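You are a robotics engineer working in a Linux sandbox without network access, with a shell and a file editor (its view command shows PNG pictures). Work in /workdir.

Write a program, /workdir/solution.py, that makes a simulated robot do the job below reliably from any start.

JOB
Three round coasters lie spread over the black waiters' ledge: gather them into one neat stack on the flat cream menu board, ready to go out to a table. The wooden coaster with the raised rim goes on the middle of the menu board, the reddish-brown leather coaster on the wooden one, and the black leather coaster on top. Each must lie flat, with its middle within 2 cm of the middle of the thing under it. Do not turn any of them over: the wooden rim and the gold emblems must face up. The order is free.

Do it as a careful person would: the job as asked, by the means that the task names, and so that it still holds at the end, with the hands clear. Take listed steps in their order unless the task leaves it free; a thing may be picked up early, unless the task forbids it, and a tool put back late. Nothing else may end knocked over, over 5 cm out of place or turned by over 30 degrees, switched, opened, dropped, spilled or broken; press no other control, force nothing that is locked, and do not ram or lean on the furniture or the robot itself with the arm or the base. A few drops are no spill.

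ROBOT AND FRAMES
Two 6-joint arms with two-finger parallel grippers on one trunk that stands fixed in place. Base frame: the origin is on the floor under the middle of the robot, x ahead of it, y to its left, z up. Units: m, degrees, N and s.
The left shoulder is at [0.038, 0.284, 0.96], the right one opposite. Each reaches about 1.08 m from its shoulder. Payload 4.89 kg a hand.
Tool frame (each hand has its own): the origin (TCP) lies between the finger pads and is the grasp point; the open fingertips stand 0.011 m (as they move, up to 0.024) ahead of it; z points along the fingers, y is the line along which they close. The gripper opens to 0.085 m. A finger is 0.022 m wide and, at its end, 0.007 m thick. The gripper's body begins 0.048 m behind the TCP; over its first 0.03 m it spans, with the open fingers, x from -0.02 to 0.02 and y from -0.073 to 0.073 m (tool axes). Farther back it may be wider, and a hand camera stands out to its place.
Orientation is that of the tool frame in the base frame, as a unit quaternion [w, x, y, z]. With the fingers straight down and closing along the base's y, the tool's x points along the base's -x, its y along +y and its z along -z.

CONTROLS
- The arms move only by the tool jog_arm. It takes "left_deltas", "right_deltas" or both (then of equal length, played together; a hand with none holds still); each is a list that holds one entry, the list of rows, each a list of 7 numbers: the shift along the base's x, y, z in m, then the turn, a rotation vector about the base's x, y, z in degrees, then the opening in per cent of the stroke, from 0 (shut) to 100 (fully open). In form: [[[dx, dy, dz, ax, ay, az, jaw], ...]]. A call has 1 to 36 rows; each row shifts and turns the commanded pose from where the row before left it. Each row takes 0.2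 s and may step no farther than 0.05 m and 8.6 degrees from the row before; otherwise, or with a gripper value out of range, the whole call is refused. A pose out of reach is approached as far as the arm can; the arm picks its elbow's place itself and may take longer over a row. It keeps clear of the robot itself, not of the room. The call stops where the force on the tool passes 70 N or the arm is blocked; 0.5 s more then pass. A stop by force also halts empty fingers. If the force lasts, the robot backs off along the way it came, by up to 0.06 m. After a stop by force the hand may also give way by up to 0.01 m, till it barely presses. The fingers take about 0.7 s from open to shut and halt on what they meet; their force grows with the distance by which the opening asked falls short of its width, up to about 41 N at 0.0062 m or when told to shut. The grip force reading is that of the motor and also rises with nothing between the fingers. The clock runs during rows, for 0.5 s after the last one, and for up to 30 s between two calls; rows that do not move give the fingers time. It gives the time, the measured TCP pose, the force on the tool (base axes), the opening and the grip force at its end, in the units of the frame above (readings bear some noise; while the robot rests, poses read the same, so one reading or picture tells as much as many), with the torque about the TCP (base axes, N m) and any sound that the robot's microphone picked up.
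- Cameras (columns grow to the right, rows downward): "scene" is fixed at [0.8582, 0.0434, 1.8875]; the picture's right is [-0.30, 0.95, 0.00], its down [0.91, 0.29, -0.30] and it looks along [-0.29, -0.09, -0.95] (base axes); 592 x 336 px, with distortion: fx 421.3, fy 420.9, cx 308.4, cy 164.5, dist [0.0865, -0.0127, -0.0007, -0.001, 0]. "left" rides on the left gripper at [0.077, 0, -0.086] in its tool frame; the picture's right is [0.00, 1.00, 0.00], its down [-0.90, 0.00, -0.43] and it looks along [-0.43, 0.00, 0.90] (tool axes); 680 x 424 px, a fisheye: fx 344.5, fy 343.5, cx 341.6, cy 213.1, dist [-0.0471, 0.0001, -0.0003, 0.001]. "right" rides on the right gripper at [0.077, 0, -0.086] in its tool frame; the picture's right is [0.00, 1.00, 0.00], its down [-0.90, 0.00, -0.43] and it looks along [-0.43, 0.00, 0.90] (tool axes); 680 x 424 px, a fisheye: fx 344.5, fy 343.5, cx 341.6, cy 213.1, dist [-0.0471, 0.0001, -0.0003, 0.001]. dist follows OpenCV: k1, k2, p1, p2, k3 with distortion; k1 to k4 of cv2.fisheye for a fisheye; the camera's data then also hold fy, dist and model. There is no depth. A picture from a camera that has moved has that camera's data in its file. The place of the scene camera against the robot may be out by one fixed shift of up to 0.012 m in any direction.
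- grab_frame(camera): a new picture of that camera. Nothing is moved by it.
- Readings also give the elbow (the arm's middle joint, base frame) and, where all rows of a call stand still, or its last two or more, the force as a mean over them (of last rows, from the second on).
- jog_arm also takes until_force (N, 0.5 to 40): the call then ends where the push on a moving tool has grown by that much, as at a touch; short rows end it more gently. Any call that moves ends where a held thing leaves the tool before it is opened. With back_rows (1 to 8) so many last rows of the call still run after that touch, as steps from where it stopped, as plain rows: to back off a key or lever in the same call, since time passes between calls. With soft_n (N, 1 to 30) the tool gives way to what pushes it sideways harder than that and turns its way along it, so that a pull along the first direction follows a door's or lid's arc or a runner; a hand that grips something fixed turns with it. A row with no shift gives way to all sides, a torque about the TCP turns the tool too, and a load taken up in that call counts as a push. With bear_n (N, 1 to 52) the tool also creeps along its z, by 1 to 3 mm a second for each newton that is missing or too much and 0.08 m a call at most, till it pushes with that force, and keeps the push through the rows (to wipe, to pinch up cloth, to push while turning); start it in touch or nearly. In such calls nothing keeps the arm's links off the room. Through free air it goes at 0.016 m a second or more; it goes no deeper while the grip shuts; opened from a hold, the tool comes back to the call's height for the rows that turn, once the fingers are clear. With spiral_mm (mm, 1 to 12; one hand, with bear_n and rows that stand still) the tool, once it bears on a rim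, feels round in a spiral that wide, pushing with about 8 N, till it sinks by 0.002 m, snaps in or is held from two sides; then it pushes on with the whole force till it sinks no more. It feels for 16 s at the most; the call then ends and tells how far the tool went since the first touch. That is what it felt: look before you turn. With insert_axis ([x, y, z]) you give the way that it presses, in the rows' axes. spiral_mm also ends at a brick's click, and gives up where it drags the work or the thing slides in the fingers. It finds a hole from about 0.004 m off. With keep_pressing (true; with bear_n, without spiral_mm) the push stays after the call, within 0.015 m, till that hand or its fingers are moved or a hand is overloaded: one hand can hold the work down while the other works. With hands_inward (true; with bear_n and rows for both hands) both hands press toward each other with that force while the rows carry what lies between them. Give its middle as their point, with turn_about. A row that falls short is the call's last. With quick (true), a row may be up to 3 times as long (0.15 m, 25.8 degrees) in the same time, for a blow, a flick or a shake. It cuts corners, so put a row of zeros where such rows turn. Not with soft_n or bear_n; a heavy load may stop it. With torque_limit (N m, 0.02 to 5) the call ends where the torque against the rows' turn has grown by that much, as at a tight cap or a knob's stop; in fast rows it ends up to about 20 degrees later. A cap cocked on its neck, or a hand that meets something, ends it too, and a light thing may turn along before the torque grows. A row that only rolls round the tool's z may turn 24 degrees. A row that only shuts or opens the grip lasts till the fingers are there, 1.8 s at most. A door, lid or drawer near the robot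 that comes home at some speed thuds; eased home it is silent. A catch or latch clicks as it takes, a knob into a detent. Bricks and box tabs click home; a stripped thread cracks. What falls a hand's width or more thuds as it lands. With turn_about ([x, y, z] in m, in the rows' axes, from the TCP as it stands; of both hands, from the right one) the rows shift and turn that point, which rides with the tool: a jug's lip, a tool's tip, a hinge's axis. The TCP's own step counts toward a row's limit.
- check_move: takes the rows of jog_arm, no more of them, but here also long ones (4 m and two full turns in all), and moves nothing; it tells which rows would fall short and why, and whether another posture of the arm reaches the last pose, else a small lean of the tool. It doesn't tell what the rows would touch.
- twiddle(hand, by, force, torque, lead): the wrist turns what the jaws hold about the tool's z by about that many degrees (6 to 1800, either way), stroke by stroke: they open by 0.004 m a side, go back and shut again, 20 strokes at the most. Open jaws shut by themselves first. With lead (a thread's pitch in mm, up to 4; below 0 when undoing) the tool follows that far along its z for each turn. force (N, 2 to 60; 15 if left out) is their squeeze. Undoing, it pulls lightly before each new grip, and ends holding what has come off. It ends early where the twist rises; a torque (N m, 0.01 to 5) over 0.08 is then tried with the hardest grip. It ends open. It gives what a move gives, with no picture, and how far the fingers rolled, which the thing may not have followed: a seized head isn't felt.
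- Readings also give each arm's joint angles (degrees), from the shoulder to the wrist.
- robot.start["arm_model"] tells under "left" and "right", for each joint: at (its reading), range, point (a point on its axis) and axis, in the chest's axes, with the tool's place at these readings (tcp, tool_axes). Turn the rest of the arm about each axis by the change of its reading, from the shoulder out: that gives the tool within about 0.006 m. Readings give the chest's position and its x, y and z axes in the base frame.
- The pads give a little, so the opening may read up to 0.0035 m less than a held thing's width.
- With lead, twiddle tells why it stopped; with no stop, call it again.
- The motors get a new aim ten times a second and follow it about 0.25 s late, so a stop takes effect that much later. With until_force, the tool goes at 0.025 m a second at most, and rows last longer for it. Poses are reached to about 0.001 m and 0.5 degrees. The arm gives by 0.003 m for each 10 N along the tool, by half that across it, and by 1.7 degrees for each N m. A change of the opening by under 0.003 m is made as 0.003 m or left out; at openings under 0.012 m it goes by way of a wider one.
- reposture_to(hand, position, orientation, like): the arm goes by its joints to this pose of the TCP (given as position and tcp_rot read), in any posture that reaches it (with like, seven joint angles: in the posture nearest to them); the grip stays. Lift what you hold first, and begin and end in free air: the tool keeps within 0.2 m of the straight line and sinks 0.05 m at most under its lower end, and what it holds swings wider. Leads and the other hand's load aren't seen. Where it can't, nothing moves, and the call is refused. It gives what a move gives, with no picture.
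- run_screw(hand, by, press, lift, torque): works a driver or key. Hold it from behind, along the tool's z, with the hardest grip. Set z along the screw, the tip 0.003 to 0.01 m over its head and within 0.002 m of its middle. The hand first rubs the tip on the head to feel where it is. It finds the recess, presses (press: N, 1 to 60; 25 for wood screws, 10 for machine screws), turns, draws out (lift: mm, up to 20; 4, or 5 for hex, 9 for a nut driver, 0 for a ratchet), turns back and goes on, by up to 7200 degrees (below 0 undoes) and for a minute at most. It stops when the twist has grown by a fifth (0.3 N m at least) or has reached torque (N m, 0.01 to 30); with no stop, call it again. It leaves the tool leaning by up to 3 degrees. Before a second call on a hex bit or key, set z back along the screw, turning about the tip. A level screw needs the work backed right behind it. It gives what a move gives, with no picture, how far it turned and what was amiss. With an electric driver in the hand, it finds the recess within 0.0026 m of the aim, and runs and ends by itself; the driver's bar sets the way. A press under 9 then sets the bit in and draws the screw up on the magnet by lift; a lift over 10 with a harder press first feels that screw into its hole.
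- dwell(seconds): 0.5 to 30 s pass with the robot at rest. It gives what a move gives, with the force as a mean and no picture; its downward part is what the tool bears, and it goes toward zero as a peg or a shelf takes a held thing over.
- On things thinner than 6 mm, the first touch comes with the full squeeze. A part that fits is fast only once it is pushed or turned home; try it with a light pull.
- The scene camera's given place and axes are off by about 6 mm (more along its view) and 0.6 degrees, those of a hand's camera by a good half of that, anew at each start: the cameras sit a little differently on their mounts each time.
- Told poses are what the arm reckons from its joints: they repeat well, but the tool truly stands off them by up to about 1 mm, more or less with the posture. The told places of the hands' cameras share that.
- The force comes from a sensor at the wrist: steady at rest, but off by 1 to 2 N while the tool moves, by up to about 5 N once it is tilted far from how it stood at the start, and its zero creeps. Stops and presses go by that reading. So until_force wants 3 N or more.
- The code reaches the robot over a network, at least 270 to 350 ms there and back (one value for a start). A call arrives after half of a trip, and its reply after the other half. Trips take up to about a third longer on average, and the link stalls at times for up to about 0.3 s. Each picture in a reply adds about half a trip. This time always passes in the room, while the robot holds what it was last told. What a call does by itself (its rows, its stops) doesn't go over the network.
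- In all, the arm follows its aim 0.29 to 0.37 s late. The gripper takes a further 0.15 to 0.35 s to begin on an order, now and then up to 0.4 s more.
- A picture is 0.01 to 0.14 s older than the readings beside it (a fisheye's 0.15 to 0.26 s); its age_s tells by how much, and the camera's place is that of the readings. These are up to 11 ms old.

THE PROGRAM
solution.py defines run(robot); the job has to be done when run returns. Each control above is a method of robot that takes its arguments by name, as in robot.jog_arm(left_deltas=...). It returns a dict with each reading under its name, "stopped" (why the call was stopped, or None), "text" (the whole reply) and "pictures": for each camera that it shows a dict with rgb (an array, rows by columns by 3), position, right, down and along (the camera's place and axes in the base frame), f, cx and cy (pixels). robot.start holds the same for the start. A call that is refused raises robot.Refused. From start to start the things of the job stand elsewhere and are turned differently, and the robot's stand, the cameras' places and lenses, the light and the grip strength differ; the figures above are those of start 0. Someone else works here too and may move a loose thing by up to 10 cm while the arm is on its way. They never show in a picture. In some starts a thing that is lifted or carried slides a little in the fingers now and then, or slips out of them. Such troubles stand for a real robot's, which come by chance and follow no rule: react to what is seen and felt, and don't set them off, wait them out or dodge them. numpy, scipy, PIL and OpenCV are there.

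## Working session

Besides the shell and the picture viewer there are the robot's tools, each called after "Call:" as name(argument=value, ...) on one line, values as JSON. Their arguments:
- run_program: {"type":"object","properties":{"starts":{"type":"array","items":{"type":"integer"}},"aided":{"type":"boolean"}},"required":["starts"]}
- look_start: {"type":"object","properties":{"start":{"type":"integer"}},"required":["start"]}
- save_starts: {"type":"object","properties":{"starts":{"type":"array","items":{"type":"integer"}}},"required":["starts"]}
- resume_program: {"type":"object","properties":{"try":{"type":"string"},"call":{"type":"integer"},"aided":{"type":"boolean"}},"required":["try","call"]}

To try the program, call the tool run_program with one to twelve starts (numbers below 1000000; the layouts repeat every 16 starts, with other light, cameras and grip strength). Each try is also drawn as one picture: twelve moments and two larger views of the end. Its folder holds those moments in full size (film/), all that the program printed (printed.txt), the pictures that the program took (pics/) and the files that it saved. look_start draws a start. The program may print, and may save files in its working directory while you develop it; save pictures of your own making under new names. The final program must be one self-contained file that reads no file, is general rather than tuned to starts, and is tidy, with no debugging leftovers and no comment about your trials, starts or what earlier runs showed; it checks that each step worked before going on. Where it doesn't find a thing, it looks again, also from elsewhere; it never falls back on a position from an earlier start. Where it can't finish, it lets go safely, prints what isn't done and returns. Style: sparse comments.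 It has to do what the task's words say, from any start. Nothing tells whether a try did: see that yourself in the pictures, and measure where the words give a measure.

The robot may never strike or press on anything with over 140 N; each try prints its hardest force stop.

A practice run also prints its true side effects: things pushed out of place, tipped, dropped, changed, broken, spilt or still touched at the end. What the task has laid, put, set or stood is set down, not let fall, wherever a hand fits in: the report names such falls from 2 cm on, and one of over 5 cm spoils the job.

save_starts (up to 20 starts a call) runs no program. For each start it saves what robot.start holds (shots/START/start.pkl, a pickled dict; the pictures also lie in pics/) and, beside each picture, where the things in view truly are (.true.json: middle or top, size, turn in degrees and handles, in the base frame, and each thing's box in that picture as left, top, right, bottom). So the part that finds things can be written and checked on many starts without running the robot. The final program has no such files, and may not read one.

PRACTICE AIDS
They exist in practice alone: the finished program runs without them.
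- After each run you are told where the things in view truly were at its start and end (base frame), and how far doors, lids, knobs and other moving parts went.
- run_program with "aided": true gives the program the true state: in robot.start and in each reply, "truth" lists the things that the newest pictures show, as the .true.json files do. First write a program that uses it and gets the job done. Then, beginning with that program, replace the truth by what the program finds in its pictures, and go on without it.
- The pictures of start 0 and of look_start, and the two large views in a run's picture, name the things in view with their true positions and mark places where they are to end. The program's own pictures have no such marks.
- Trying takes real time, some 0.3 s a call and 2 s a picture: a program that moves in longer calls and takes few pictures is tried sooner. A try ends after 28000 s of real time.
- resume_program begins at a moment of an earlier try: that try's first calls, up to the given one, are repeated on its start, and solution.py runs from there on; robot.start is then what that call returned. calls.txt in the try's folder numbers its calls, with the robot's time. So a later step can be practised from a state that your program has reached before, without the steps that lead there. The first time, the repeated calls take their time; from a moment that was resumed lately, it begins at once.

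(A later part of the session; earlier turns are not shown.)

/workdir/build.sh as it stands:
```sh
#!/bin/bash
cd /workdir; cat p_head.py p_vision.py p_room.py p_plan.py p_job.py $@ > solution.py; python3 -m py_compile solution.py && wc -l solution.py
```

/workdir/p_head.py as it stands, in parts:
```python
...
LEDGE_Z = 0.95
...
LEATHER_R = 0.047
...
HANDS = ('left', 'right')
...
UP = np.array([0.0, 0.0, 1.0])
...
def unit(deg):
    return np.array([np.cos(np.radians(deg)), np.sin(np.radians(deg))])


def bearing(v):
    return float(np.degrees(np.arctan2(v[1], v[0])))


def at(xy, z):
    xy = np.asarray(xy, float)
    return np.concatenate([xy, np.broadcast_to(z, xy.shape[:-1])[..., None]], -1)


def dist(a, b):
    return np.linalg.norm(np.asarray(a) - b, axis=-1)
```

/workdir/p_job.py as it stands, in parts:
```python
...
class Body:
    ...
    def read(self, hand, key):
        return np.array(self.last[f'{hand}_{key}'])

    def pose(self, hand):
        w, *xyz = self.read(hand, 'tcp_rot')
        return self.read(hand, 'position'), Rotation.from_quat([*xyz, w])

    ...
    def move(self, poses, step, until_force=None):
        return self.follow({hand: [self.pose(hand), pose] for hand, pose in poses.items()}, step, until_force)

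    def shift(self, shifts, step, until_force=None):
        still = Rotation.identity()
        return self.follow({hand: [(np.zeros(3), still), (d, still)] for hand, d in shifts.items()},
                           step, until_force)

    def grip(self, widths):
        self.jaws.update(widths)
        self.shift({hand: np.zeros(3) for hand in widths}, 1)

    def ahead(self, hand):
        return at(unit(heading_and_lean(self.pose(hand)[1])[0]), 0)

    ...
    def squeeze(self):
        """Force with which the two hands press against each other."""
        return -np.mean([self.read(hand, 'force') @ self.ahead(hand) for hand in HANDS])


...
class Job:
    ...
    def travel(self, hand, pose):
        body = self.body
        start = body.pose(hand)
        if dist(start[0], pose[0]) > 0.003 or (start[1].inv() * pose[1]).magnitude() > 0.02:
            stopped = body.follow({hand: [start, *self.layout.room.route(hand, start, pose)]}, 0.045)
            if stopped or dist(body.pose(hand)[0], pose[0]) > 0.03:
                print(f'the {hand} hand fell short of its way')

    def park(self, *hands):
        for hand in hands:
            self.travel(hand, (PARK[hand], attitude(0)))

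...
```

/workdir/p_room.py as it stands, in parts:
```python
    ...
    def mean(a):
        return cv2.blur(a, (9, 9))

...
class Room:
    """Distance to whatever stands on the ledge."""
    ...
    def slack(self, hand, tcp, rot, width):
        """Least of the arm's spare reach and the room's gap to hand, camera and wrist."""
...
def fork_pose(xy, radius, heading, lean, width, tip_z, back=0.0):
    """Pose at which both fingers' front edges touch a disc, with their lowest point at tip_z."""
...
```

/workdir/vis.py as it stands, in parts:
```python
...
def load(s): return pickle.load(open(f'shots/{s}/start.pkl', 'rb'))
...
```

```bash
cd /workdir && cat p_vision.py; cat p_debug.py; cat e11.py; cat e10.py; ls runs
```

```text
# ---------------------------------------------------------------- pictures

def project(pic, points):
    """Pixel places of base-frame points, and whether the picture shows them."""
    d = points - np.asarray(pic['position'])
    x, y, z = (d @ np.asarray(pic[k]) for k in ('right', 'down', 'along'))
    k = pic['dist']
    if pic['model'] == 'fisheye':
        r = np.hypot(x, y) + 1e-12
        t = np.arctan2(r, z)
        t2 = t * t
        s = t * (1 + t2 * (k[0] + t2 * (k[1] + t2 * (k[2] + t2 * k[3])))) / r
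        a, b = x * s, y * s
        fingers = (np.abs(a) > 0.29) & (b > 0.13 + 0.7 * np.maximum(np.abs(a) - 0.45, 0))
        ok = (t < 1.0) & (b < 0.54) & ~fingers
    else:
        x, y = x / np.maximum(z, 1e-6), y / np.maximum(z, 1e-6)
        r2 = x * x + y * y
        s = 1 + r2 * (k[0] + r2 * (k[1] + r2 * k[4]))
        a = x * s + 2 * k[2] * x * y + k[3] * (r2 + 2 * x * x)
        b = y * s + k[2] * (r2 + 2 * y * y) + 2 * k[3] * x * y
        ok = (z > 0) & (r2 < 1.5)
    u, v = pic['cx'] + pic['f'] * a, pic['cy'] + pic['fy'] * b
    h, w = pic['rgb'].shape[:2]
    ok &= (u >= 0) & (u <= w - 1) & (v >= 0) & (v <= h - 1)
    return u.astype(np.float32), v.astype(np.float32), ok


def sample(pic, points, image=None):
    u, v, ok = project(pic, points)
    image = pic['rgb'].astype(np.float32) if image is None else image
    return cv2.remap(image, u, v, cv2.INTER_LINEAR, borderMode=cv2.BORDER_REPLICATE), ok


def grid(area, step):
    xs, ys = np.arange(area[0], area[1], step), np.arange(area[2], area[3], step)
    return np.stack(np.meshgrid(xs, ys, indexing='ij'), -1)


def brightness(rgb):
    return np.log(rgb[..., 1] + 12)


def redness(rgb):
    return (rgb[..., 0] - rgb[..., 1]) / (rgb[..., 0] + rgb[..., 1] + 60)


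def pixel_size(pic, xy):
    return dist(at(xy, LEDGE_Z), pic['position']) / pic['f']


def peaks(score, count, floor):
    tops = np.argwhere((score == ndimage.maximum_filter(score, 9)) & (score > floor))
    return [tuple(i) for i in sorted(tops, key=lambda i: -score[tuple(i)])[:count]]


def band_mean(image, seen, band):
    """Mean of the image under a kernel's band, over the part that is in view."""
    band = band.astype(np.float32) / band.sum()
    seen = seen.astype(np.float32)
    total, share = (cv2.filter2D(a, -1, band, borderType=cv2.BORDER_CONSTANT)
                    for a in (image * seen, seen))
    return total / np.maximum(share, 0.45)


def fit_outline(pic, outline, response, params):
    """Move an outline onto the picture's edges; gives its parameters and their support.

    outline(params) gives points, outward normals and how each point moves along
    its normal with each parameter; response(rgb, n) rates profiles across it.
    """
    params = np.array(params, float)
    px = pixel_size(pic, params[:2])
    step = 0.0005
    gap = int(round(np.clip(1.7 * px, 0.0025, 0.0045) / step))
    for reach in (0.008, 0.004, 0.004):
        points, normals, moves = outline(params)
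        n = int(reach / step)
        offsets = np.arange(-n - gap, n + gap + 1) * step
        rgb, ok = sample(pic, points[:, None] + offsets[:, None] * at(normals, 0)[:, None])
        rating = response(cv2.blur(rgb, (3, 1)), gap)
        seen = ok.all(1)
        usable = seen & (rating.max(1) > 1)
        if usable.sum() < 12:
            return params, 0.0, 0.0
        shift = offsets[gap + rating.argmax(1)]
        weight = usable.astype(float)
        tolerance = max(0.0012, 0.6 * px)
        for scale in (4, 3, 2, 1.5, 1, 1):
            normal = moves.T @ (moves * weight[:, None]) + 0.05 * np.diag((moves**2).mean(0))
            change = np.linalg.solve(normal, moves.T @ (shift * weight))
            error = shift - moves @ change
            weight = usable / (1 + (error / (scale * tolerance))**2)**2
        params += change
    support = usable & (np.abs(error) < 1.5 * tolerance)
    return params, support.sum() / seen.sum(), support.mean()


def circle_outline(pic, z, radius, wall=0.0):
    """A disc's top edge, or its bottom edge where the wall faces the camera."""
    normals = unit(np.arange(0, 360, 3)).T

    def outline(p):
        rim = p[:2] + normals * (radius + p[2])
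        facing = ((pic['position'][:2] - rim) * normals).sum(1) > 0
        return at(rim, z - wall * facing), normals, np.c_[normals, np.ones(len(normals))]
    return outline


def board_outline(p):
    long, short = unit(np.degrees(p[2])), unit(np.degrees(p[2]) + 90)
    rim, normals = [], []
    for along, across, (a, b) in ((long, short, BOARD_HALF), (short, long, BOARD_HALF[::-1])):
        for side in (-1, 1):
            for t in np.arange(-a + 0.005, a - 0.004, 0.005):
                rim.append(along * t + across * side * b * (1 + p[3]))
                normals.append(across * side)
    rim, normals = np.array(rim), np.array(normals)
    turn = rim[:, 0] * normals[:, 1] - rim[:, 1] * normals[:, 0]
    return at(p[:2] + rim, LEDGE_Z + THIN), normals, np.c_[normals, turn, (rim * normals).sum(1)]


def colour_at(pic, xy, z, inner, outer):
    points = xy + unit(np.arange(0, 360, 5)).T[:, None] * np.linspace(inner, outer, 6)[:, None]
    rgb, ok = sample(pic, at(points, z))
    return np.median(rgb[ok], 0) if ok.any() else np.zeros(3)


def radii(step):
    return dist(grid((-0.08, 0.0801) * 2, step), 0)


def find_board(pic, area):
    step = 0.004
    xy = grid(area, step)
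    rgb, seen = sample(pic, at(xy, LEDGE_Z + THIN))
    pale = np.clip((rgb.min(2) - 60) / 100, 0, 1)
    offsets = grid((-0.136, 0.1361) * 2, step)
    angles = np.arange(0, 180, 5)
    scores = []
    for angle in angles:
        out = (np.abs(offsets @ np.c_[unit(angle), unit(angle + 90)]) - BOARD_HALF).max(-1)
        scores.append(band_mean(pale, seen, (out < 0) & (out > -0.014))
                      - band_mean(pale, seen, (out > 0) & (out < 0.014)))
    scores = np.array(scores)

    def edge(rgb, n):
        level = np.log(rgb.min(2) + 12)
        return (level[:, :-2 * n] - level[:, 2 * n:]) / 0.2 * (rgb.min(2)[:, :-2 * n] > 100)

    found = []
    for i in peaks(scores.max(0), 3, 0.15):
        start = (*xy[i], np.radians(angles[scores[:, i[0], i[1]].argmax()]), 0)
        p, fraction, share = fit_outline(pic, board_outline, edge, start)
        if fraction > 0.6 and share > 0.5 and abs(p[3]) < 0.07:
            found.append(Thing(p[:2], np.degrees(p[2]), share))
    return max(found, key=lambda t: t.quality, default=None)


def find_wood(pic, area, z):
    step = 0.002
    xy = grid(area, step)
    rgb, seen = sample(pic, at(xy, z))
    red, r = redness(rgb), radii(step)
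    score = (band_mean(red, seen, (r > 0.05) & (r < 0.06))
             - band_mean(red, seen, (r > 0.064) & (r < 0.074)))

    def edge(rgb, n):
        level = redness(rgb)
        return (level[:, :-2 * n] - level[:, 2 * n:]) / 0.04

    found = []
    for i in peaks(score, 4, 0.03):
        outline = circle_outline(pic, z, WOOD_R - 0.0005, WOOD_H)
        p, fraction, share = fit_outline(pic, outline, edge, (*xy[i], 0))
        rim = colour_at(pic, p[:2], z, 0.052, 0.058)
        if fraction > 0.6 and share > 0.35 and abs(p[2]) < 0.006 and redness(rim) > 0.09:
            found.append(Thing(p[:2], 0, share))
    return max(found, key=lambda t: t.quality, default=None)


def find_rings(pic, area, z):
    """Leather coasters, known by their gold rings, as (colour, thing)."""
    step = 0.002
    xy = grid(area, step)
    rgb, seen = sample(pic, at(xy, z), cv2.GaussianBlur(pic['rgb'].astype(np.float32), (0, 0), 0.6))
    thin = cv2.morphologyEx(brightness(rgb), cv2.MORPH_TOPHAT, np.ones((4, 4), np.uint8))
    thin, r = np.minimum(thin, 0.3), radii(step)
    sizes = (-0.003, -0.001, 0.001, 0.003)
    scores = np.array([band_mean(thin, seen, np.abs(r - RING_R - s) < 0.0013)
                       - band_mean(thin, seen, np.abs(np.abs(r - RING_R - s) - 0.0045) < 0.0011)
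                       for s in sizes])

    def ridge(rgb, n):
        level = brightness(rgb)
        return (level[:, n:-n] - np.maximum(level[:, :-2 * n], level[:, 2 * n:])) / 0.06

    found = []
    for i in peaks(scores.max(0), 6, 0.02):
        start = (*xy[i], sizes[scores[:, i[0], i[1]].argmax()])
        p, fraction, share = fit_outline(pic, circle_outline(pic, z, RING_R), ridge, start)
        face = colour_at(pic, p[:2], z, 0.02, 0.036)
        if fraction > 0.72 and share > 0.4 and abs(p[2]) < 0.0055:
            if all(dist(p[:2], t.xy) > 0.004 for _, t in found):
                found.append(('red' if redness(face) > 0.11 else 'black', Thing(p[:2], 0, share)))
    return found




import pickle, time
_LOG = []
def _fmt(v): return np.array2string(np.asarray(v, float), precision=4, suppress_small=True, separator=',').replace(' ', '')
_follow = Body.follow
def follow(self, paths, step, until_force=None):
    import sys
    r = _follow(self, paths, step, until_force)
    f = sys._getframe(1)
    while f.f_code.co_name in ('move', 'shift', 'grip'): f = f.f_back
    msg = f'{self.last["time_s"]:.0f} {f.f_code.co_name}:{f.f_lineno} ' + ' | '.join(f'{h[0]} {_fmt(self.read(h, "position"))} F{_fmt(self.read(h, "force").round(1))} Tz{self.read(h, "torque")[2]:.2f} o{self.read(h, "opening")} g{self.read(h, "grasp_force")}' for h in paths) + (f' STOP {r[:60]}' if r else '')
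    _OUT.write(msg + '\n'); _OUT.flush()
    return r
Body.follow = follow
def picture(self, camera):
    r = self.robot.grab_frame(camera=camera)
    _LOG.append((camera, r['pictures'], r.get('truth')))
    if r.get('truth'): _OUT.write('   truth ' + ' '.join(f'{t["name"][:4]}{_fmt(t["centre"])}' + (f'tilt{t["tilt"]}' if t['tilt'] else '') for t in r['truth'] if t['name'] in ('wooden coaster', 'menu board', 'coaster')) + '\n')
    return r['pictures'][camera]
Body.picture = picture
_locate = Layout.locate
def locate(self, pic, centre=None):
    r = _locate(self, pic, centre)
    _OUT.write(f'   pic{len(_LOG) - 1} {_LOG[-1][0] if _LOG else ""} ' + ' '.join(f'{n}{_fmt(t.xy.round(3))}q{t.quality:.2f}' for n, t in r.items()) + '\n')
    return r
Layout.locate = locate
_run = run
def run(robot):
    global _OUT
    _OUT = open('trace.txt', 'w')
    try: _run(robot)
    finally:
        _OUT.close(); pickle.dump(_LOG, open('pics.pkl', 'wb'))

def side_pose(hand, xy, radius, heading, roll, tip_z, back=0.0, lean=0):
    s = 1 if hand == 'left' else -1
    rot = Rotation.from_euler('ZXY', [heading, s * roll, 180 - lean], degrees=True)
    edge = rot.apply([0, -s * 0.0495, tip_length(STROKE)])
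    return at(xy + s * (radius + back) * unit(heading + 90), tip_z) - edge, rot
def run(robot):
    job = Job(robot); B = job.body; rng = np.random.default_rng(0)
    T0 = robot.start['truth']
    cs = sorted([np.array(t['centre'][:2]) for t in T0 if t['name'] == 'coaster'], key=lambda c: c[0])
    def tr(c, cam='left', tag=''):
        T = robot.grab_frame(camera=cam)['truth']
        t = min(T, key=lambda t: dist(t['centre'][:2], c) + ('coaster' not in t['name']))
        if tag: print('    true', tag, t['centre'], 'tilt', t['tilt'], 'yaw', t['yaw'])
        return np.array(t['centre'][:2])
    def show(tag, r=None):
        print(tag, *[f"{h[0]} {B.read(h, 'position')} F{B.read(h, 'force')} o{B.read(h, 'opening')} g{B.read(h, 'grasp_force')}" for h in HANDS], (r or '')[:50])
    job.park('right')
    c = cs[0]; spot = np.array([0.58, 0.2]) if c[0] < 0.7 else np.array([0.62, 0.22]); h = bearing(spot - c)
    if abs(h) > 150: spot = c + 0.14 * unit(150); h = 150
    B.grip({'left': 0.064})
    job.travel('left', fork_pose(c, LEATHER_R, h, 0, 0.064, LEDGE_Z + 0.05, 0.012)); c = tr(c)
    B.move({'left': fork_pose(c, LEATHER_R, h, 0, 0.064, LEDGE_Z + 0.006, 0.012)}, 0.01)
    B.shift({'left': -0.009 * UP}, 0.002, until_force=4)
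    B.shift({'left': 0.0008 * UP}, 0.002)
    B.shift({'left': at((dist(spot, c) + 0.012) * unit(h), 0)}, 0.008); c = tr(spot)
    B.shift({'left': 0.05 * UP - 0.01 * B.ahead('left')}, 0.02); B.grip({'left': STROKE})
    for roll, err in ((5, 0), (5, 0.005), (3, -0.004), (5, -0.008)):
        hd = rng.uniform(-8, 8); side = {'left': at(unit(hd - 90), 0), 'right': at(unit(hd + 90), 0)}
        sq = lambda: -np.mean([B.read(h, 'force') @ side[h] for h in HANDS])
        f = lambda hand, z, back: side_pose(hand, c + err * unit(hd), LEATHER_R, hd, roll, LEDGE_Z + z, back)
        B.move({h: f(h, 0.04, 0.012) for h in HANDS}, 0.03)
        B.move({h: f(h, 0.006, 0.012) for h in HANDS}, 0.01)
        for hand in HANDS:
            B.shift({hand: -0.009 * UP}, 0.002, until_force=4); B.shift({hand: 0.001 * UP}, 0.002)
        show(f'roll {roll} err {err}'); idle = sq()
        show(' meet', B.shift({h: 0.018 * side[h] for h in HANDS}, 0.0015, until_force=4))
        r = B.shift({h: 0.0035 * side[h] for h in HANDS}, 0.002); s1 = sq() - idle
        B.shift(dict.fromkeys(HANDS, 0.012 * UP), 0.004)
        for d in ((0.03, 0.03, 0), (-0.03, -0.028, 0)):
            r = B.shift(dict.fromkeys(HANDS, np.array(d)), 0.008)
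        show(' carry', r); tr(c, 'left', f'{s1:.1f} {sq() - idle:.1f}')
        B.shift(dict.fromkeys(HANDS, -0.014 * UP), 0.002, until_force=3.5)
        B.shift({h: 0.002 * UP - 0.01 * side[h] for h in HANDS}, 0.003)
        B.shift({h: 0.025 * UP for h in HANDS}, 0.02); c = tr(c)

def run(robot):
    job = Job(robot); B = job.body
    T0 = robot.start['truth']
    cs = sorted([np.array(t['centre'][:2]) for t in T0 if t['name'] == 'coaster'], key=lambda c: c[0])
    wood = [np.array(t['centre'][:2]) for t in T0 if 'wood' in t['name']][0]
    def tr(c, cam='left'):
        T = robot.grab_frame(camera=cam)['truth']
        t = min(T, key=lambda t: dist(t['centre'][:2], c) + ('coaster' not in t['name']))
        print('    true', t['centre'], 'tilt', t['tilt'])
        return np.array(t['centre'][:2])
    def show(tag, r=None):
        print(tag, *[f"{h[0]} {B.read(h, 'position')} F{B.read(h, 'force')} o{B.read(h, 'opening')} g{B.read(h, 'grasp_force')}" for h in HANDS], (r or '')[:70], [l[:150] for l in B.last['text'].split('\n') if 'short' in l or 'clear' in l][:1])
    job.park('left')
    job.travel('right', drag_pose(wood, 0.967 + 0.05)); B.grip({'right': 0}); wood = tr(wood, 'right')
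    B.move({'right': drag_pose(wood, 0.975)}, 0.01); B.shift({'right': -0.013 * UP}, 0.002, until_force=4); B.shift({'right': -0.002 * UP}, 0.002)
    B.shift({'right': at(0.03 * unit(150), 0)}, 0.007); show('drag'); tr(wood, 'right')
    B.shift({'right': 0.06 * UP}, 0.02); job.park('right')
    c = cs[0]; spot = np.array([0.60, 0.2]) if c[0] < 0.7 else np.array([0.64, 0.2]); h = bearing(spot - c)
    if abs(h) > 150: spot = c + 0.1 * unit(150); h = 150
    W = {'left': 0.064, 'right': 0.024}
    B.grip(W)
    job.travel('left', fork_pose(c, LEATHER_R, h, 0, 0.064, LEDGE_Z + 0.05, 0.012)); c = tr(c)
    B.move({'left': fork_pose(c, LEATHER_R, h, 0, 0.064, LEDGE_Z + 0.006, 0.012)}, 0.01)
    show('touch', B.shift({'left': -0.009 * UP}, 0.002, until_force=4))
    B.shift({'left': 0.0004 * UP}, 0.002)
    B.shift({'left': at((dist(spot, c) + 0.012) * unit(h), 0)}, 0.008); show('push'); c = tr(spot)
    B.shift({'left': 0.05 * UP - 0.01 * B.ahead('left')}, 0.02)
    for lean in (6, 3, 0):
        ax = -90
        f = lambda hand, z, back, xy=c: fork_pose(xy, LEATHER_R, ax + 180 * (hand == 'right'), lean, W[hand], LEDGE_Z + z, back)
        job.travel('left', f('left', 0.03, 0.012)); job.travel('right', f('right', 0.03, 0.022))
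        B.move({'left': f('left', 0.006, 0.012), 'right': f('right', 0.006, 0.022)}, 0.01)
        for hand in HANDS:
            B.shift({hand: -0.009 * UP}, 0.002, until_force=4); B.shift({hand: 0.0003 * UP}, 0.002)
        show(f'lean {lean}'); idle = B.squeeze()
        B.shift({'left': 0.02 * B.ahead('left')}, 0.003)
        show('meet', B.shift({'right': 0.022 * B.ahead('right')}, 0.002, until_force=4))
        show('squeeze', B.shift({h: 0.003 * B.ahead(h) for h in HANDS}, 0.002)); print('   ', B.squeeze() - idle)
        B.shift(dict.fromkeys(HANDS, 0.012 * UP), 0.004)
        for d in ((0.03, 0.03, 0), (-0.03, -0.025, 0)):
            r = B.shift(dict.fromkeys(HANDS, np.array(d)), 0.008)
        show('carry', r); print('   ', B.squeeze() - idle); tr(c)
        B.shift(dict.fromkeys(HANDS, -0.014 * UP), 0.002, until_force=3.5)
        B.shift({h: 0.002 * UP - 0.01 * B.ahead(h) for h in HANDS}, 0.003)
        B.shift({h: 0.025 * UP for h in HANDS}, 0.02); c = tr(c)
002_start0
003_start0
004_start1
005_start1
006_start1
007_start0
007_start1
007_start8
007_start9
008_start0
008_start1
009_start16
009_start20
009_start23
009_start26
009_start28
009_start31
010_start32
010_start33
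010_start34
010_start35
010_start36
010_start37
010_start38
010_start39
011_start40
011_start41
011_start42
011_start43
011_start44
011_start45
011_start46
011_start47
012_start5
013_start10
013_start13
013_start21
013_start22
013_start5
013_start6
014_start13
014_start21
015_start13
015_start21
```

```bash
cd /workdir && ls runs/015_start13 runs/015_start13/film; cat runs/015_start13/printed.txt | cut -c1-260; head -30 runs/015_start13/calls.txt | cut -c1-200; grep -n -i "stop\|force" runs/015_start13/calls.txt | head; cat runs/014_start13/printed.txt | cut -c1-300
```

```text
runs/015_start13:
calls.txt
film
film.png
pics
printed.txt
solution.py

runs/015_start13/film:
00_0s.png
01_14s.png
02_27s.png
03_40s.png
04_52s.png
05_63s.png
06_76s.png
07_87s.png
08_99s.png
09_112s.png
10_128s.png
11_144s.png
roll 5 err 0 l [0.5731 0.3209 0.966 ] F[-0.4 -0.2  0.5] o0.0853 g0.2 r [0.581  0.1062 0.9644] F[ 0.  -1.4  0.8] o0.0853 g0.5 
 meet l [0.5741 0.3031 0.9658] F[ 0.1  2.4 -0.1] o0.0855 g0.0 r [0.5799 0.1238 0.9634] F[-0.6 -3.2 -0.6] o0.0853 g0.1 
 carry l [0.5747 0.3016 0.9778] F[0.1 0.1 0. ] o0.0853 g0.1 r [0.58   0.1295 0.976 ] F[ 0.2 -0.5 -0.3] o0.0853 g0.1 
    true 0.4 -0.3 [0.577, 0.223, 0.952] tilt 0 yaw 105.0
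roll 5 err 0.005 l [0.5887 0.3342 0.966 ] F[-0.2  0.1  0.6] o0.0853 g0.1 r [0.5749 0.1211 0.9635] F[ 0.  -0.3  2.1] o0.0855 g0.9 
 meet l [0.5881 0.3186 0.9654] F[ 0.3  1.7 -0.1] o0.0853 g0.0 r [0.5756 0.1361 0.963 ] F[ 0.  -2.7 -0.3] o0.0853 g0.1 stopped in row 14 (right hand): the force on the t
 carry l [0.5879 0.3171 0.9777] F[-0.1  2.1  0.2] o0.0855 g0.1 r [0.5757 0.1415 0.9748] F[ 0.1 -2.4 -0.1] o0.0855 g0.2 
    true 2.4 2.0 [0.577, 0.23, 0.966] tilt 1 yaw 105.0
roll 3 err -0.004 l [0.5865 0.3366 0.9648] F[-0.2 -0.2  0.4] o0.0853 g0.1 r [0.5595 0.1227 0.9626] F[0.2 0.  0.8] o0.0853 g0.6 
 meet l [0.5849 0.3191 0.9646] F[-0.2  2.3 -0.3] o0.0855 g0.0 r [0.5615 0.1404 0.9629] F[-0.7 -3.   0.1] o0.0853 g0.0 
 carry l [0.5839 0.3184 0.9774] F[-0.2 -0.3 -0.1] o0.0853 g0.0 r [0.5614 0.1439 0.9751] F[-0.1 -0.9 -0.6] o0.0853 g0.1 
    true 0.6 0.4 [0.579, 0.237, 0.952] tilt 0 yaw 104.0
roll 5 err -0.008 l [0.5857 0.3441 0.9661] F[-0.6 -0.5 -0.1] o0.0853 g0.1 r [0.5565 0.132  0.964 ] F[ 0.2 -1.1  2.2] o0.0853 g0.5 
 meet l [0.5833 0.326  0.9668] F[-0.6  0.6  1.9] o0.0855 g0.2 r [0.5581 0.1496 0.9638] F[ 0.  -2.2  0.2] o0.0853 g0.1 
 carry l [0.5824 0.3245 0.9779] F[-0.1 -0.2  0. ] o0.0853 g0.1 r [0.5588 0.1549 0.9758] F[ 0.1  0.4 -0.8] o0.0853 g0.0 
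    true 1.1 -0.6 [0.581, 0.247, 0.952] tilt 0 yaw 104.0
1 2.6 s jog_arm
2 4.3 s jog_arm
3 7.7 s jog_arm
4 8.0 s grab_frame
5 10.3 s jog_arm
6 12.3 s jog_arm
7 13.6 s jog_arm
8 17.9 s jog_arm
9 18.2 s grab_frame
10 20.2 s jog_arm
11 22.1 s jog_arm
12 27.5 s jog_arm
13 29.5 s jog_arm
14 31.6 s jog_arm
15 33.0 s jog_arm
16 35.2 s jog_arm
17 36.6 s jog_arm
18 40.2 s jog_arm
19 41.9 s jog_arm
20 43.9 s jog_arm
21 46.3 s jog_arm
22 48.6 s jog_arm
23 49.0 s grab_frame
24 51.6 s jog_arm
25 53.5 s jog_arm
26 55.1 s jog_arm
27 55.5 s grab_frame
28 57.0 s jog_arm
29 58.9 s jog_arm
30 61.2 s jog_arm
    true [0.882, -0.227, 0.958] tilt 0
drag l [0.45   0.4496 1.2203] F[-0.3  0.2  0.6] o0.0853 g0.2 r [ 0.8583 -0.2122  0.9923] F[ 1.6 -2.   4.7] o0.0 g34.2  []
    true [0.857, -0.213, 0.958] tilt 0
    true [0.509, 0.127, 0.952] tilt 0
touch l [0.4649 0.0907 0.9681] F[-0.1  0.1  1.3] o0.0644 g0.6 r [ 0.4497 -0.4494  1.2205] F[ 0.2 -0.3 -1.3] o0.0239 g0.0 stopped in row 5 (left hand): the force on the tool changed by as much []
push l [0.5652 0.1715 0.9684] F[-0.6 -0.3  0.5] o0.0644 g0.0 r [ 0.4497 -0.4495  1.2205] F[ 0.1 -0.5 -1.2] o0.0239 g0.0  []
    true [0.589, 0.232, 0.952] tilt 0
lean 6 l [0.5892 0.2911 0.9691] F[-0.1  0.1  1.3] o0.0644 g0.0 r [0.5892 0.1515 0.9742] F[-0.1 -0.9  1.9] o0.0239 g0.5  []
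meet l [0.5887 0.2711 0.9693] F[0.1 0.4 0.9] o0.0644 g0.0 r [0.5892 0.1518 0.9742] F[-0.5 -0.7  0.2] o0.0239 g0.0 stopped in row 3 (right hand): the force on the tool changed by as muc []
squeeze l [0.5889 0.2679 0.9694] F[-0.5  0.3  0.7] o0.0644 g0.2 r [0.5896 0.1549 0.9741] F[ 0.  -3.   2.7] o0.0239 g0.7  []
    1.1501802535706367
carry l [0.589  0.2735 0.9815] F[0.3 0.4 0.3] o0.0644 g0.0 r [0.5892 0.1605 0.9853] F[ 0.2 -0.8 -0.3] o0.0239 g0.1  []
    0.10027648799309358
    true [0.588, 0.222, 0.952] tilt 0
    true [0.588, 0.222, 0.952] tilt 0
lean 3 l [0.5878 0.2801 0.9688] F[-0.5 -0.1  0.5] o0.0644 g0.2 r [0.5878 0.1421 0.9738] F[ 0.4 -0.8  0.4] o0.0239 g0.1  []
meet l [0.5882 0.2609 0.9688] F[-0.2 -0.1  0.7] o0.0644 g0.0 r [0.5882 0.1578 0.9739] F[-0.1 -0.8  0.1] o0.0239 g0.0 stopped in row 11 (right hand): the force on the tool changed by as mu []
squeeze l [0.5889 0.2601 0.9693] F[0.5 8.6 1. ] o0.0652 g2.0 r [0.5883 0.1585 0.9739] F[-0.7 -9.5  0.1] o0.0239 g0.0  []
    8.69812418752293
carry l [0.5891 0.2642 0.9811] F[2.8 6.  0.2] o0.0648 g1.7 r [0.5871 0.1648 0.9857] F[-2.4 -6.3 -0.5] o0.0244 g1.3  []
    5.784123748919861
    true [0.587, 0.222, 0.963] tilt 2
    true [0.587, 0.223, 0.952] tilt 0
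lean 0 l [0.5872 0.2805 0.9682] F[-0.7 -0.5  0.7] o0.0644 g0.1 r [0.5867 0.1449 0.9732] F[ 0.3 -0.4 -0.3] o0.0239 g0.0  []
meet l [0.587  0.2603 0.9681] F[-0.3 -0.1  0.3] o0.0644 g0.0 r [0.587  0.1548 0.9731] F[-0.2 -0.8 -0.8] o0.0239 g0.1 stopped in row 8 (right hand): the force on the tool changed by as muc []
squeeze l [0.5876 0.2594 0.9685] F[0.  7.1 1. ] o0.0644 g0.5 r [0.5876 0.1557 0.9735] F[ 0.  -8.2 -0.1] o0.0239 g0.1  []
    7.701169578543392
carry l [0.5877 0.2644 0.9803] F[ 0.   6.3 -0.1] o0.0644 g0.1 r [0.5874 0.1608 0.9857] F[ 0.5 -7.  -0.5] o0.0239 g0.0  []
    6.700458238378935
    true [0.587, 0.214, 0.952] tilt 0
    true [0.587, 0.213, 0.952] tilt 0
```

View /workdir/runs/015_start13/film.png

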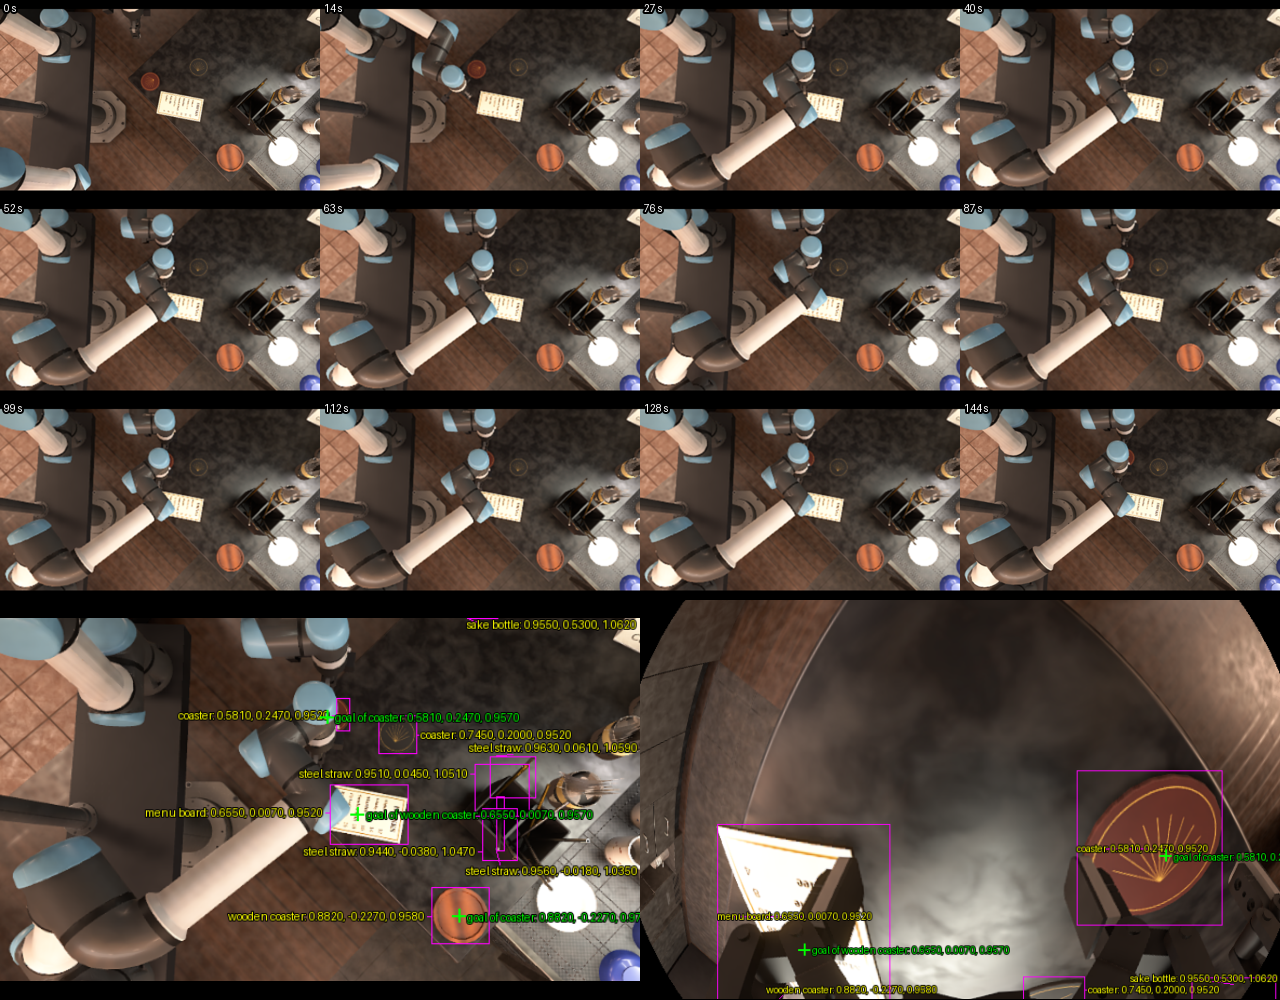

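View /workdir/start0/pics/000_scene.png

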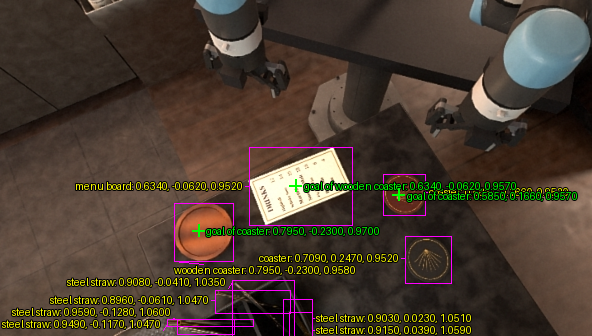

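```bash
cd /workdir && cat tp.py; ./build.sh; cat > t_reach.py <<'E'
import pickle, json, numpy as np
from solution import *
rooms = pickle.load(open('v/rooms.pkl','rb'))
print(type(rooms), list(rooms)[:20] if isinstance(rooms, dict) else len(rooms))
E
python3 t_reach.py
```

```text
exec(''.join(open(f'p_{p}.py').read() for p in ('head','vision','room','plan')))
import pickle,time
rooms=pickle.load(open('v/rooms.pkl','rb'))
def lay(s):
    P,t=rooms[s]; L=Layout(); L.room=Room(P)
    for n,x in zip(('wood','board','red','black'),t): L.things[n]=Thing(np.array(x['centre'][:2]),x['yaw']+90,1)
    L.on_ledge=[t.xy for t in L.things.values()]
    return L
if __name__=='__main__':
  rng=np.random.default_rng(0)
  for s in range(16):
    L=lay(s); T=dict(L.things); out=[]
    t0=time.time(); pl=L.plan_wood(); dt=time.time()-t0
    print(s,f'drag {(pl.spot-L.xy("wood")).round(3)} {[int(x) for x in pl[1:]]} {dt:.2f}s', end=' ')
    for k in range(12):
        L.things=dict(T); n=('wood','board')[k%2]
        while True:
            L.things[n]=T[n]._replace(xy=T[n].xy+unit(rng.uniform(0,360))*rng.uniform(0.04,0.1))
            p=L.xy(n)
            rim=p+unit(np.arange(0,360,20)).T*WOOD_R if n=='wood' else p+grid((-1,1.1,-1,1.1),0.25).reshape(-1,2)*BOARD_HALF@np.array([unit(T[n].angle),unit(T[n].angle+90)])
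            edge=min((T[m].xy@unit(45)) for m in T)
            if L.free_radius(rim,n).min()>-0.005 and p@unit(45)>edge-0.01: break
        L.on_ledge=[t.xy for t in T.values()]+[p]
        pl=L.plan_wood()
        L.things['wood']=Thing(L.xy('board'),0,1)
        lp=[L.plan_leather(m,L.xy('board')) for m in LEATHER]
        out.append((str(pl.lean) if pl else n[0]+str(p.round(2)))+('!' if None in lp else ''))
    print(' '.join(out))
950 solution.py
<class 'dict'> [0, 1, 2, 3, 4, 5, 6, 7, 8, 9, 10, 11, 12, 13, 14, 15]
```

```bash
cd /workdir && cat > t_reach.py <<'E'
exec(''.join(open(f'p_{p}.py').read() for p in ('head','vision','room','plan')))
import pickle
rooms=pickle.load(open('v/rooms.pkl','rb'))
W={'left':0.048,'right':0.012}
for s in range(16):
    P,t=rooms[s]; R=Room(P); b=np.array(t[1]['centre'][:2])
    res=[]
    for ax in range(-170,-10,10):
        sl=min(R.slack(h,*fork_pose(b,LEATHER_R,ax+180*(h=='right'),2,W[h],LEDGE_Z+0.022),0.06) for h in HANDS)
        res.append(sl)
    print(s,'board',b.round(2),t[1]['yaw'],'wood',np.round(t[0]['centre'][:2],2),'red',np.round(t[2]['centre'][:2],2),'blk',np.round(t[3]['centre'][:2],2),(np.array(res)*1000).astype(int)[::2], int(max(res)*1000))
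E
python3 t_reach.py
```

```text
0 board [ 0.63 -0.06] -140.0 wood [ 0.8  -0.23] red [0.58 0.17] blk [0.71 0.25] [ 37  61 105 119 136 126 110  80] 138
1 board [0.79 0.04] -101.0 wood [ 0.89 -0.21] red [0.56 0.12] blk [0.65 0.19] [  2  16  34  54  44  22   0 -20] 54
2 board [ 0.67 -0.09] -24.0 wood [ 0.83 -0.26] red [0.74 0.11] blk [0.47 0.07] [ 20  44  79  99 117 109  93  67] 121
3 board [ 0.66 -0.  ] -128.0 wood [ 0.85 -0.16] red [0.47 0.13] blk [0.69 0.24] [ 35  60 103 118 135 120 106  71] 135
4 board [0.83 0.02] -51.0 wood [ 0.91 -0.22] red [0.55 0.09] blk [0.78 0.18] [-34 -20  -1  18  19  -1 -24 -44] 28
5 board [0.67 0.04] 45.0 wood [ 0.81 -0.12] red [0.75 0.18] blk [0.78 0.32] [ 52  75 119 135 146 125 103  82] 146
6 board [0.73 0.03] 75.0 wood [ 0.85 -0.15] red [0.56 0.13] blk [0.8  0.19] [ 31  71  90 110 101  80  58  37] 110
7 board [0.78 0.07] -161.0 wood [ 0.8  -0.24] red [0.49 0.16] blk [0.71 0.3 ] [ 25  38  56  37  26   1 -21 -25] 56
8 board [0.69 0.03] -172.0 wood [ 0.84 -0.24] red [0.49 0.16] blk [0.68 0.35] [ 19  47  58  79  57  44  22 -25] 79
9 board [0.7  0.08] -31.0 wood [ 0.85 -0.2 ] red [0.48 0.13] blk [0.66 0.35] [ 71  96 111 115  99  79  42  12] 120
10 board [0.64 0.01] 76.0 wood [ 0.82 -0.14] red [0.57 0.25] blk [0.72 0.19] [ 1 24 63 69 87 92 69 58] 99
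11 board [ 0.6  -0.03] 45.0 wood [ 0.82 -0.19] red [0.48 0.09] blk [0.62 0.13] [ 46  81 118 130 150 129 115  80] 150
12 board [ 0.71 -0.02] -74.0 wood [ 0.83 -0.29] red [0.63 0.13] blk [0.69 0.34] [ 38  57  72  91  67  51  15 -11] 91
13 board [0.66 0.01] -101.0 wood [ 0.88 -0.23] red [0.51 0.13] blk [0.74 0.2 ] [ 59  95 124 139 147 126 113  69] 149
14 board [ 0.7  -0.02] 49.0 wood [ 0.93 -0.22] red [0.78 0.13] blk [0.76 0.32] [ 53  68  87 108 127 124 102  82] 135
15 board [0.68 0.04] 140.0 wood [ 0.82 -0.09] red [0.53 0.11] blk [0.84 0.3 ] [ 58  99 119 136 136 116  94  61] 145
```

```bash
cd /workdir && cat > e12.py <<'E'

def run(robot):
    job = Job(robot); B = job.body; rng = np.random.default_rng(1)
    T0 = robot.start['truth']
    cs = sorted([np.array(t['centre'][:2]) for t in T0 if t['name'] == 'coaster'], key=lambda c: c[0])
    log = open('trace.txt', 'w')
    def tr(c, cam='left'):
        T = robot.grab_frame(camera=cam)['truth']
        t = min(T, key=lambda t: dist(t['centre'][:2], c) + ('coaster' not in t['name']))
        print('    true', t['centre'], 'tilt', t['tilt'], file=log)
        tr.t = t
        return np.array(t['centre'][:2])
    def show(tag, r=None):
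        print(tag, *[f"{h[0]} {B.read(h, 'position')} F{B.read(h, 'force')} o{B.read(h, 'opening')} g{B.read(h, 'grasp_force')}" for h in HANDS], (r or '')[:40], file=log, flush=True)
    job.park('right')
    c = cs[0]; spot = np.array([0.62, 0.26]) if cs[1][0] > 0.72 else np.array([0.57, 0.21]); h = bearing(spot - c)
    if abs(h) > 150: spot = c + 0.14 * unit(150); h = 150
    B.grip({'left': 0.064})
    job.travel('left', fork_pose(c, LEATHER_R, h, 0, 0.064, LEDGE_Z + 0.05, 0.012)); c = tr(c)
    B.move({'left': fork_pose(c, LEATHER_R, h, 0, 0.064, LEDGE_Z + 0.006, 0.012)}, 0.01)
    B.shift({'left': -0.009 * UP}, 0.002, until_force=4)
    B.shift({'left': 0.0008 * UP}, 0.002)
    B.shift({'left': at((dist(spot, c) + 0.012) * unit(h), 0)}, 0.008); c = tr(spot)
    B.shift({'left': 0.05 * UP - 0.01 * B.ahead('left')}, 0.02)
    home = c
    for k, (lean, wl, wr) in enumerate(((2, 48, 14), (2, 48, 0), (3, 56, 14), (1, 44, 18)) * 2):
        W = {'left': wl / 1000, 'right': wr / 1000}; B.grip(W)
        ax = -90 + rng.uniform(-10, 10); err = rng.uniform(-0.004, 0.004, 2)
        f = lambda hand, z, back: fork_pose(c + err, LEATHER_R, ax + 180 * (hand == 'right'), lean, W[hand], LEDGE_Z + z, back)
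        job.travel('left', f('left', 0.03, 0.012)); job.travel('right', f('right', 0.03, 0.022))
        B.move({'left': f('left', 0.006, 0.012), 'right': f('right', 0.006, 0.022)}, 0.01)
        for hand in HANDS:
            B.shift({hand: -0.009 * UP}, 0.002, until_force=4); B.shift({hand: 0.0008 * UP}, 0.002)
        show(f'lean {lean} {wl} {wr} err {err.round(4)}'); idle = B.squeeze()
        B.shift({'left': 0.022 * B.ahead('left')}, 0.003)
        r = B.shift({'right': 0.022 * B.ahead('right')}, 0.002, until_force=4); show('meet', r)
        B.shift({h: 0.0025 * B.ahead(h) for h in HANDS}, 0.002); show('squeeze'); s1 = B.squeeze() - idle
        gap = dist(B.pose('left')[0][:2], B.pose('right')[0][:2]) - dist(f('left', 0, 0)[0][:2], f('right', 0, 0)[0][:2])
        B.shift(dict.fromkeys(HANDS, 0.025 * UP), 0.004); show('lift'); s2 = B.squeeze() - idle
        back = at(home - c + (0, 0.01), 0)
        for d in (np.array((0.1, -0.12, 0)), np.array((-0.1, 0.12, 0)) + back):
            r = B.shift(dict.fromkeys(HANDS, d), 0.01); show('carry', r)
        tr(c); t = tr.t; s3 = B.squeeze() - idle
        mid = np.mean([B.pose(h)[0] - f(h, 0, 0)[0] for h in HANDS], 0)[:2] + c + err
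        B.shift(dict.fromkeys(HANDS, -0.028 * UP), 0.002, until_force=3.5); show('down')
        B.shift({h: 0.002 * UP - 0.01 * B.ahead(h) for h in HANDS}, 0.003)
        B.shift({h: 0.025 * UP for h in HANDS}, 0.02); c = tr(c)
        print(lean, wl, wr, f'gap {gap*1000:.1f} sq {s1:.1f} {s2:.1f} {s3:.1f} z {t["centre"][2]} tilt {t["tilt"]} off {((c - mid) * 1000).round()}')
E
./build.sh e12.py
```

```text
998 solution.py
```

Call:
run_program(starts=[13,21,6], aided=true)

```text
start 13: the program ran to its end; ended at 361 s after 162 calls; force stops 0; side effects: none; picture: runs/016_start13/film.png
truly, at the start (base frame, m): wooden coaster middle [0.882, -0.227, 0.958], turned 100.0 degrees; menu board middle [0.655, 0.007, 0.952], turned -101.0 degrees; coaster middle [0.509, 0.127, 0.952], turned 118.0 degrees; coaster middle [0.745, 0.2, 0.952], turned -14.0 degrees
truly, at the end (base frame, m): wooden coaster middle [0.882, -0.227, 0.958], turned 100.0 degrees; menu board middle [0.655, 0.007, 0.952], turned -101.0 degrees; coaster middle [0.611, 0.24, 0.952], turned 117.0 degrees; coaster middle [0.745, 0.2, 0.952], turned -14.0 degrees; steel straw middle [0.951, 0.045, 1.051], turned -42.0 degrees; steel straw middle [0.963, 0.061, 1.059], turned -46.0 degrees; sake bottle middle [0.955, 0.53, 1.062], turned -45.0 degrees; steel straw middle [0.956, -0.018, 1.035], turned -50.0 degrees; steel straw middle [0.944, -0.038, 1.047], turned -18.0 degrees; straw box middle [0.984, -0.023, 1.012], turned -45.0 degrees
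2 48 14 gap 7.5 sq 1.0 0.1 0.1 z 0.952 tilt 0 off [ 1. -6.]
2 48 0 gap 3.7 sq 0.8 -0.1 -0.5 z 0.952 tilt 0 off [  3. -25.]
3 56 14 gap -11.5 sq 1.4 1.2 1.9 z 0.952 tilt 0 off [  2. -35.]
1 44 18 gap -1.7 sq 6.4 7.2 7.8 z 0.977 tilt 1 off [-1.  1.]
2 48 14 gap 4.1 sq 0.9 0.3 -0.1 z 0.952 tilt 0 off [-2. -4.]
2 48 0 gap -1.2 sq 6.1 7.0 6.6 z 0.977 tilt 0 off [0. 0.]
3 56 14 gap 5.3 sq 1.0 0.6 0.2 z 0.952 tilt 0 off [-5. -6.]
1 44 18 gap 7.6 sq 0.8 0.4 0.6 z 0.952 tilt 0 off [ -6. -17.]

start 21: the program ran to its end; ended at 390 s after 163 calls; force stops 0; side effects: none; picture: runs/016_start21/film.png
truly, at the start (base frame, m): wooden coaster middle [0.811, -0.121, 0.958], turned -106.0 degrees; menu board middle [0.668, 0.039, 0.952], turned 45.0 degrees; coaster middle [0.747, 0.177, 0.952], turned -26.0 degrees; coaster middle [0.78, 0.322, 0.952], turned -128.0 degrees
truly, at the end (base frame, m): wooden coaster middle [0.811, -0.121, 0.958], turned -106.0 degrees; menu board middle [0.669, 0.031, 0.952], turned 46.0 degrees; coaster middle [0.619, 0.189, 0.952], turned -25.0 degrees; coaster middle [0.78, 0.322, 0.952], turned -128.0 degrees; steel straw middle [0.961, 0.106, 1.051], turned -42.0 degrees; steel straw middle [0.973, 0.122, 1.059], turned -46.0 degrees; steel straw middle [0.954, 0.023, 1.047], turned -18.0 degrees; steel straw middle [0.966, 0.043, 1.035], turned -50.0 degrees; straw box middle [0.993, 0.037, 1.012], turned -45.0 degrees; sake bottle middle [0.955, 0.601, 1.062], turned -45.0 degrees
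2 48 14 gap 9.3 sq 1.3 -0.7 -0.3 z 0.952 tilt 0 off [ 0. -5.]
2 48 0 gap -3.7 sq 3.7 -0.1 -0.0 z 0.952 tilt 0 off [  2. -22.]
3 56 14 gap -8.6 sq 0.5 -0.1 0.3 z 0.952 tilt 0 off [  2. -29.]
1 44 18 gap -11.2 sq 7.5 7.5 8.1 z 0.952 tilt 0 off [  2. -40.]
2 48 14 gap -12.1 sq 3.2 4.2 4.7 z 0.952 tilt 0 off [  4. -51.]
2 48 0 gap -12.2 sq 3.3 3.0 3.7 z 0.952 tilt 0 off [  6. -63.]
3 56 14 gap -13.5 sq 4.1 3.3 4.1 z 0.952 tilt 0 off [  0. -72.]
1 44 18 gap -10.8 sq 5.4 5.1 6.2 z 0.952 tilt 0 off [ -1. -80.]

start 6: the program ran to its end; ended at 370 s after 162 calls; force stops 0; side effects: none; picture: runs/016_start6/film.png
truly, at the start (base frame, m): wooden coaster middle [0.848, -0.149, 0.958], turned -17.0 degrees; menu board middle [0.727, 0.034, 0.952], turned 75.0 degrees; coaster middle [0.558, 0.132, 0.952], turned -171.0 degrees; coaster middle [0.8, 0.194, 0.952], turned -44.0 degrees
truly, at the end (base frame, m): wooden coaster middle [0.848, -0.149, 0.958], turned -17.0 degrees; menu board middle [0.727, 0.034, 0.952], turned 75.0 degrees; coaster middle [0.62, 0.263, 0.952], turned -169.0 degrees; coaster middle [0.8, 0.194, 0.952], turned -44.0 degrees; steel straw middle [0.995, 0.072, 1.051], turned -42.0 degrees; steel straw middle [1.007, 0.088, 1.059], turned -46.0 degrees; steel straw middle [0.988, -0.011, 1.047], turned -18.0 degrees; steel straw middle [1.0, 0.009, 1.035], turned -50.0 degrees; sake bottle middle [0.99, 0.566, 1.062], turned -45.0 degrees
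2 48 14 gap -1.2 sq 6.6 7.5 7.8 z 0.977 tilt 1 off [-0. -0.]
2 48 0 gap -1.4 sq 7.0 7.6 7.7 z 0.977 tilt 0 off [1. 0.]
3 56 14 gap -2.3 sq 6.4 6.5 7.2 z 0.977 tilt 0 off [-0.  0.]
1 44 18 gap -2.3 sq 6.7 6.8 7.8 z 0.977 tilt 1 off [0. 0.]
2 48 14 gap -1.2 sq 6.5 6.8 6.1 z 0.975 tilt 9 off [0. 3.]
2 48 0 gap -1.4 sq 6.5 5.4 5.0 z 0.976 tilt 3 off [0. 1.]
3 56 14 gap -4.3 sq 2.6 -0.3 -0.3 z 0.952 tilt 0 off [ 0. -8.]
1 44 18 gap -1.5 sq 6.9 7.2 7.5 z 0.977 tilt 0 off [-1.  0.]
```

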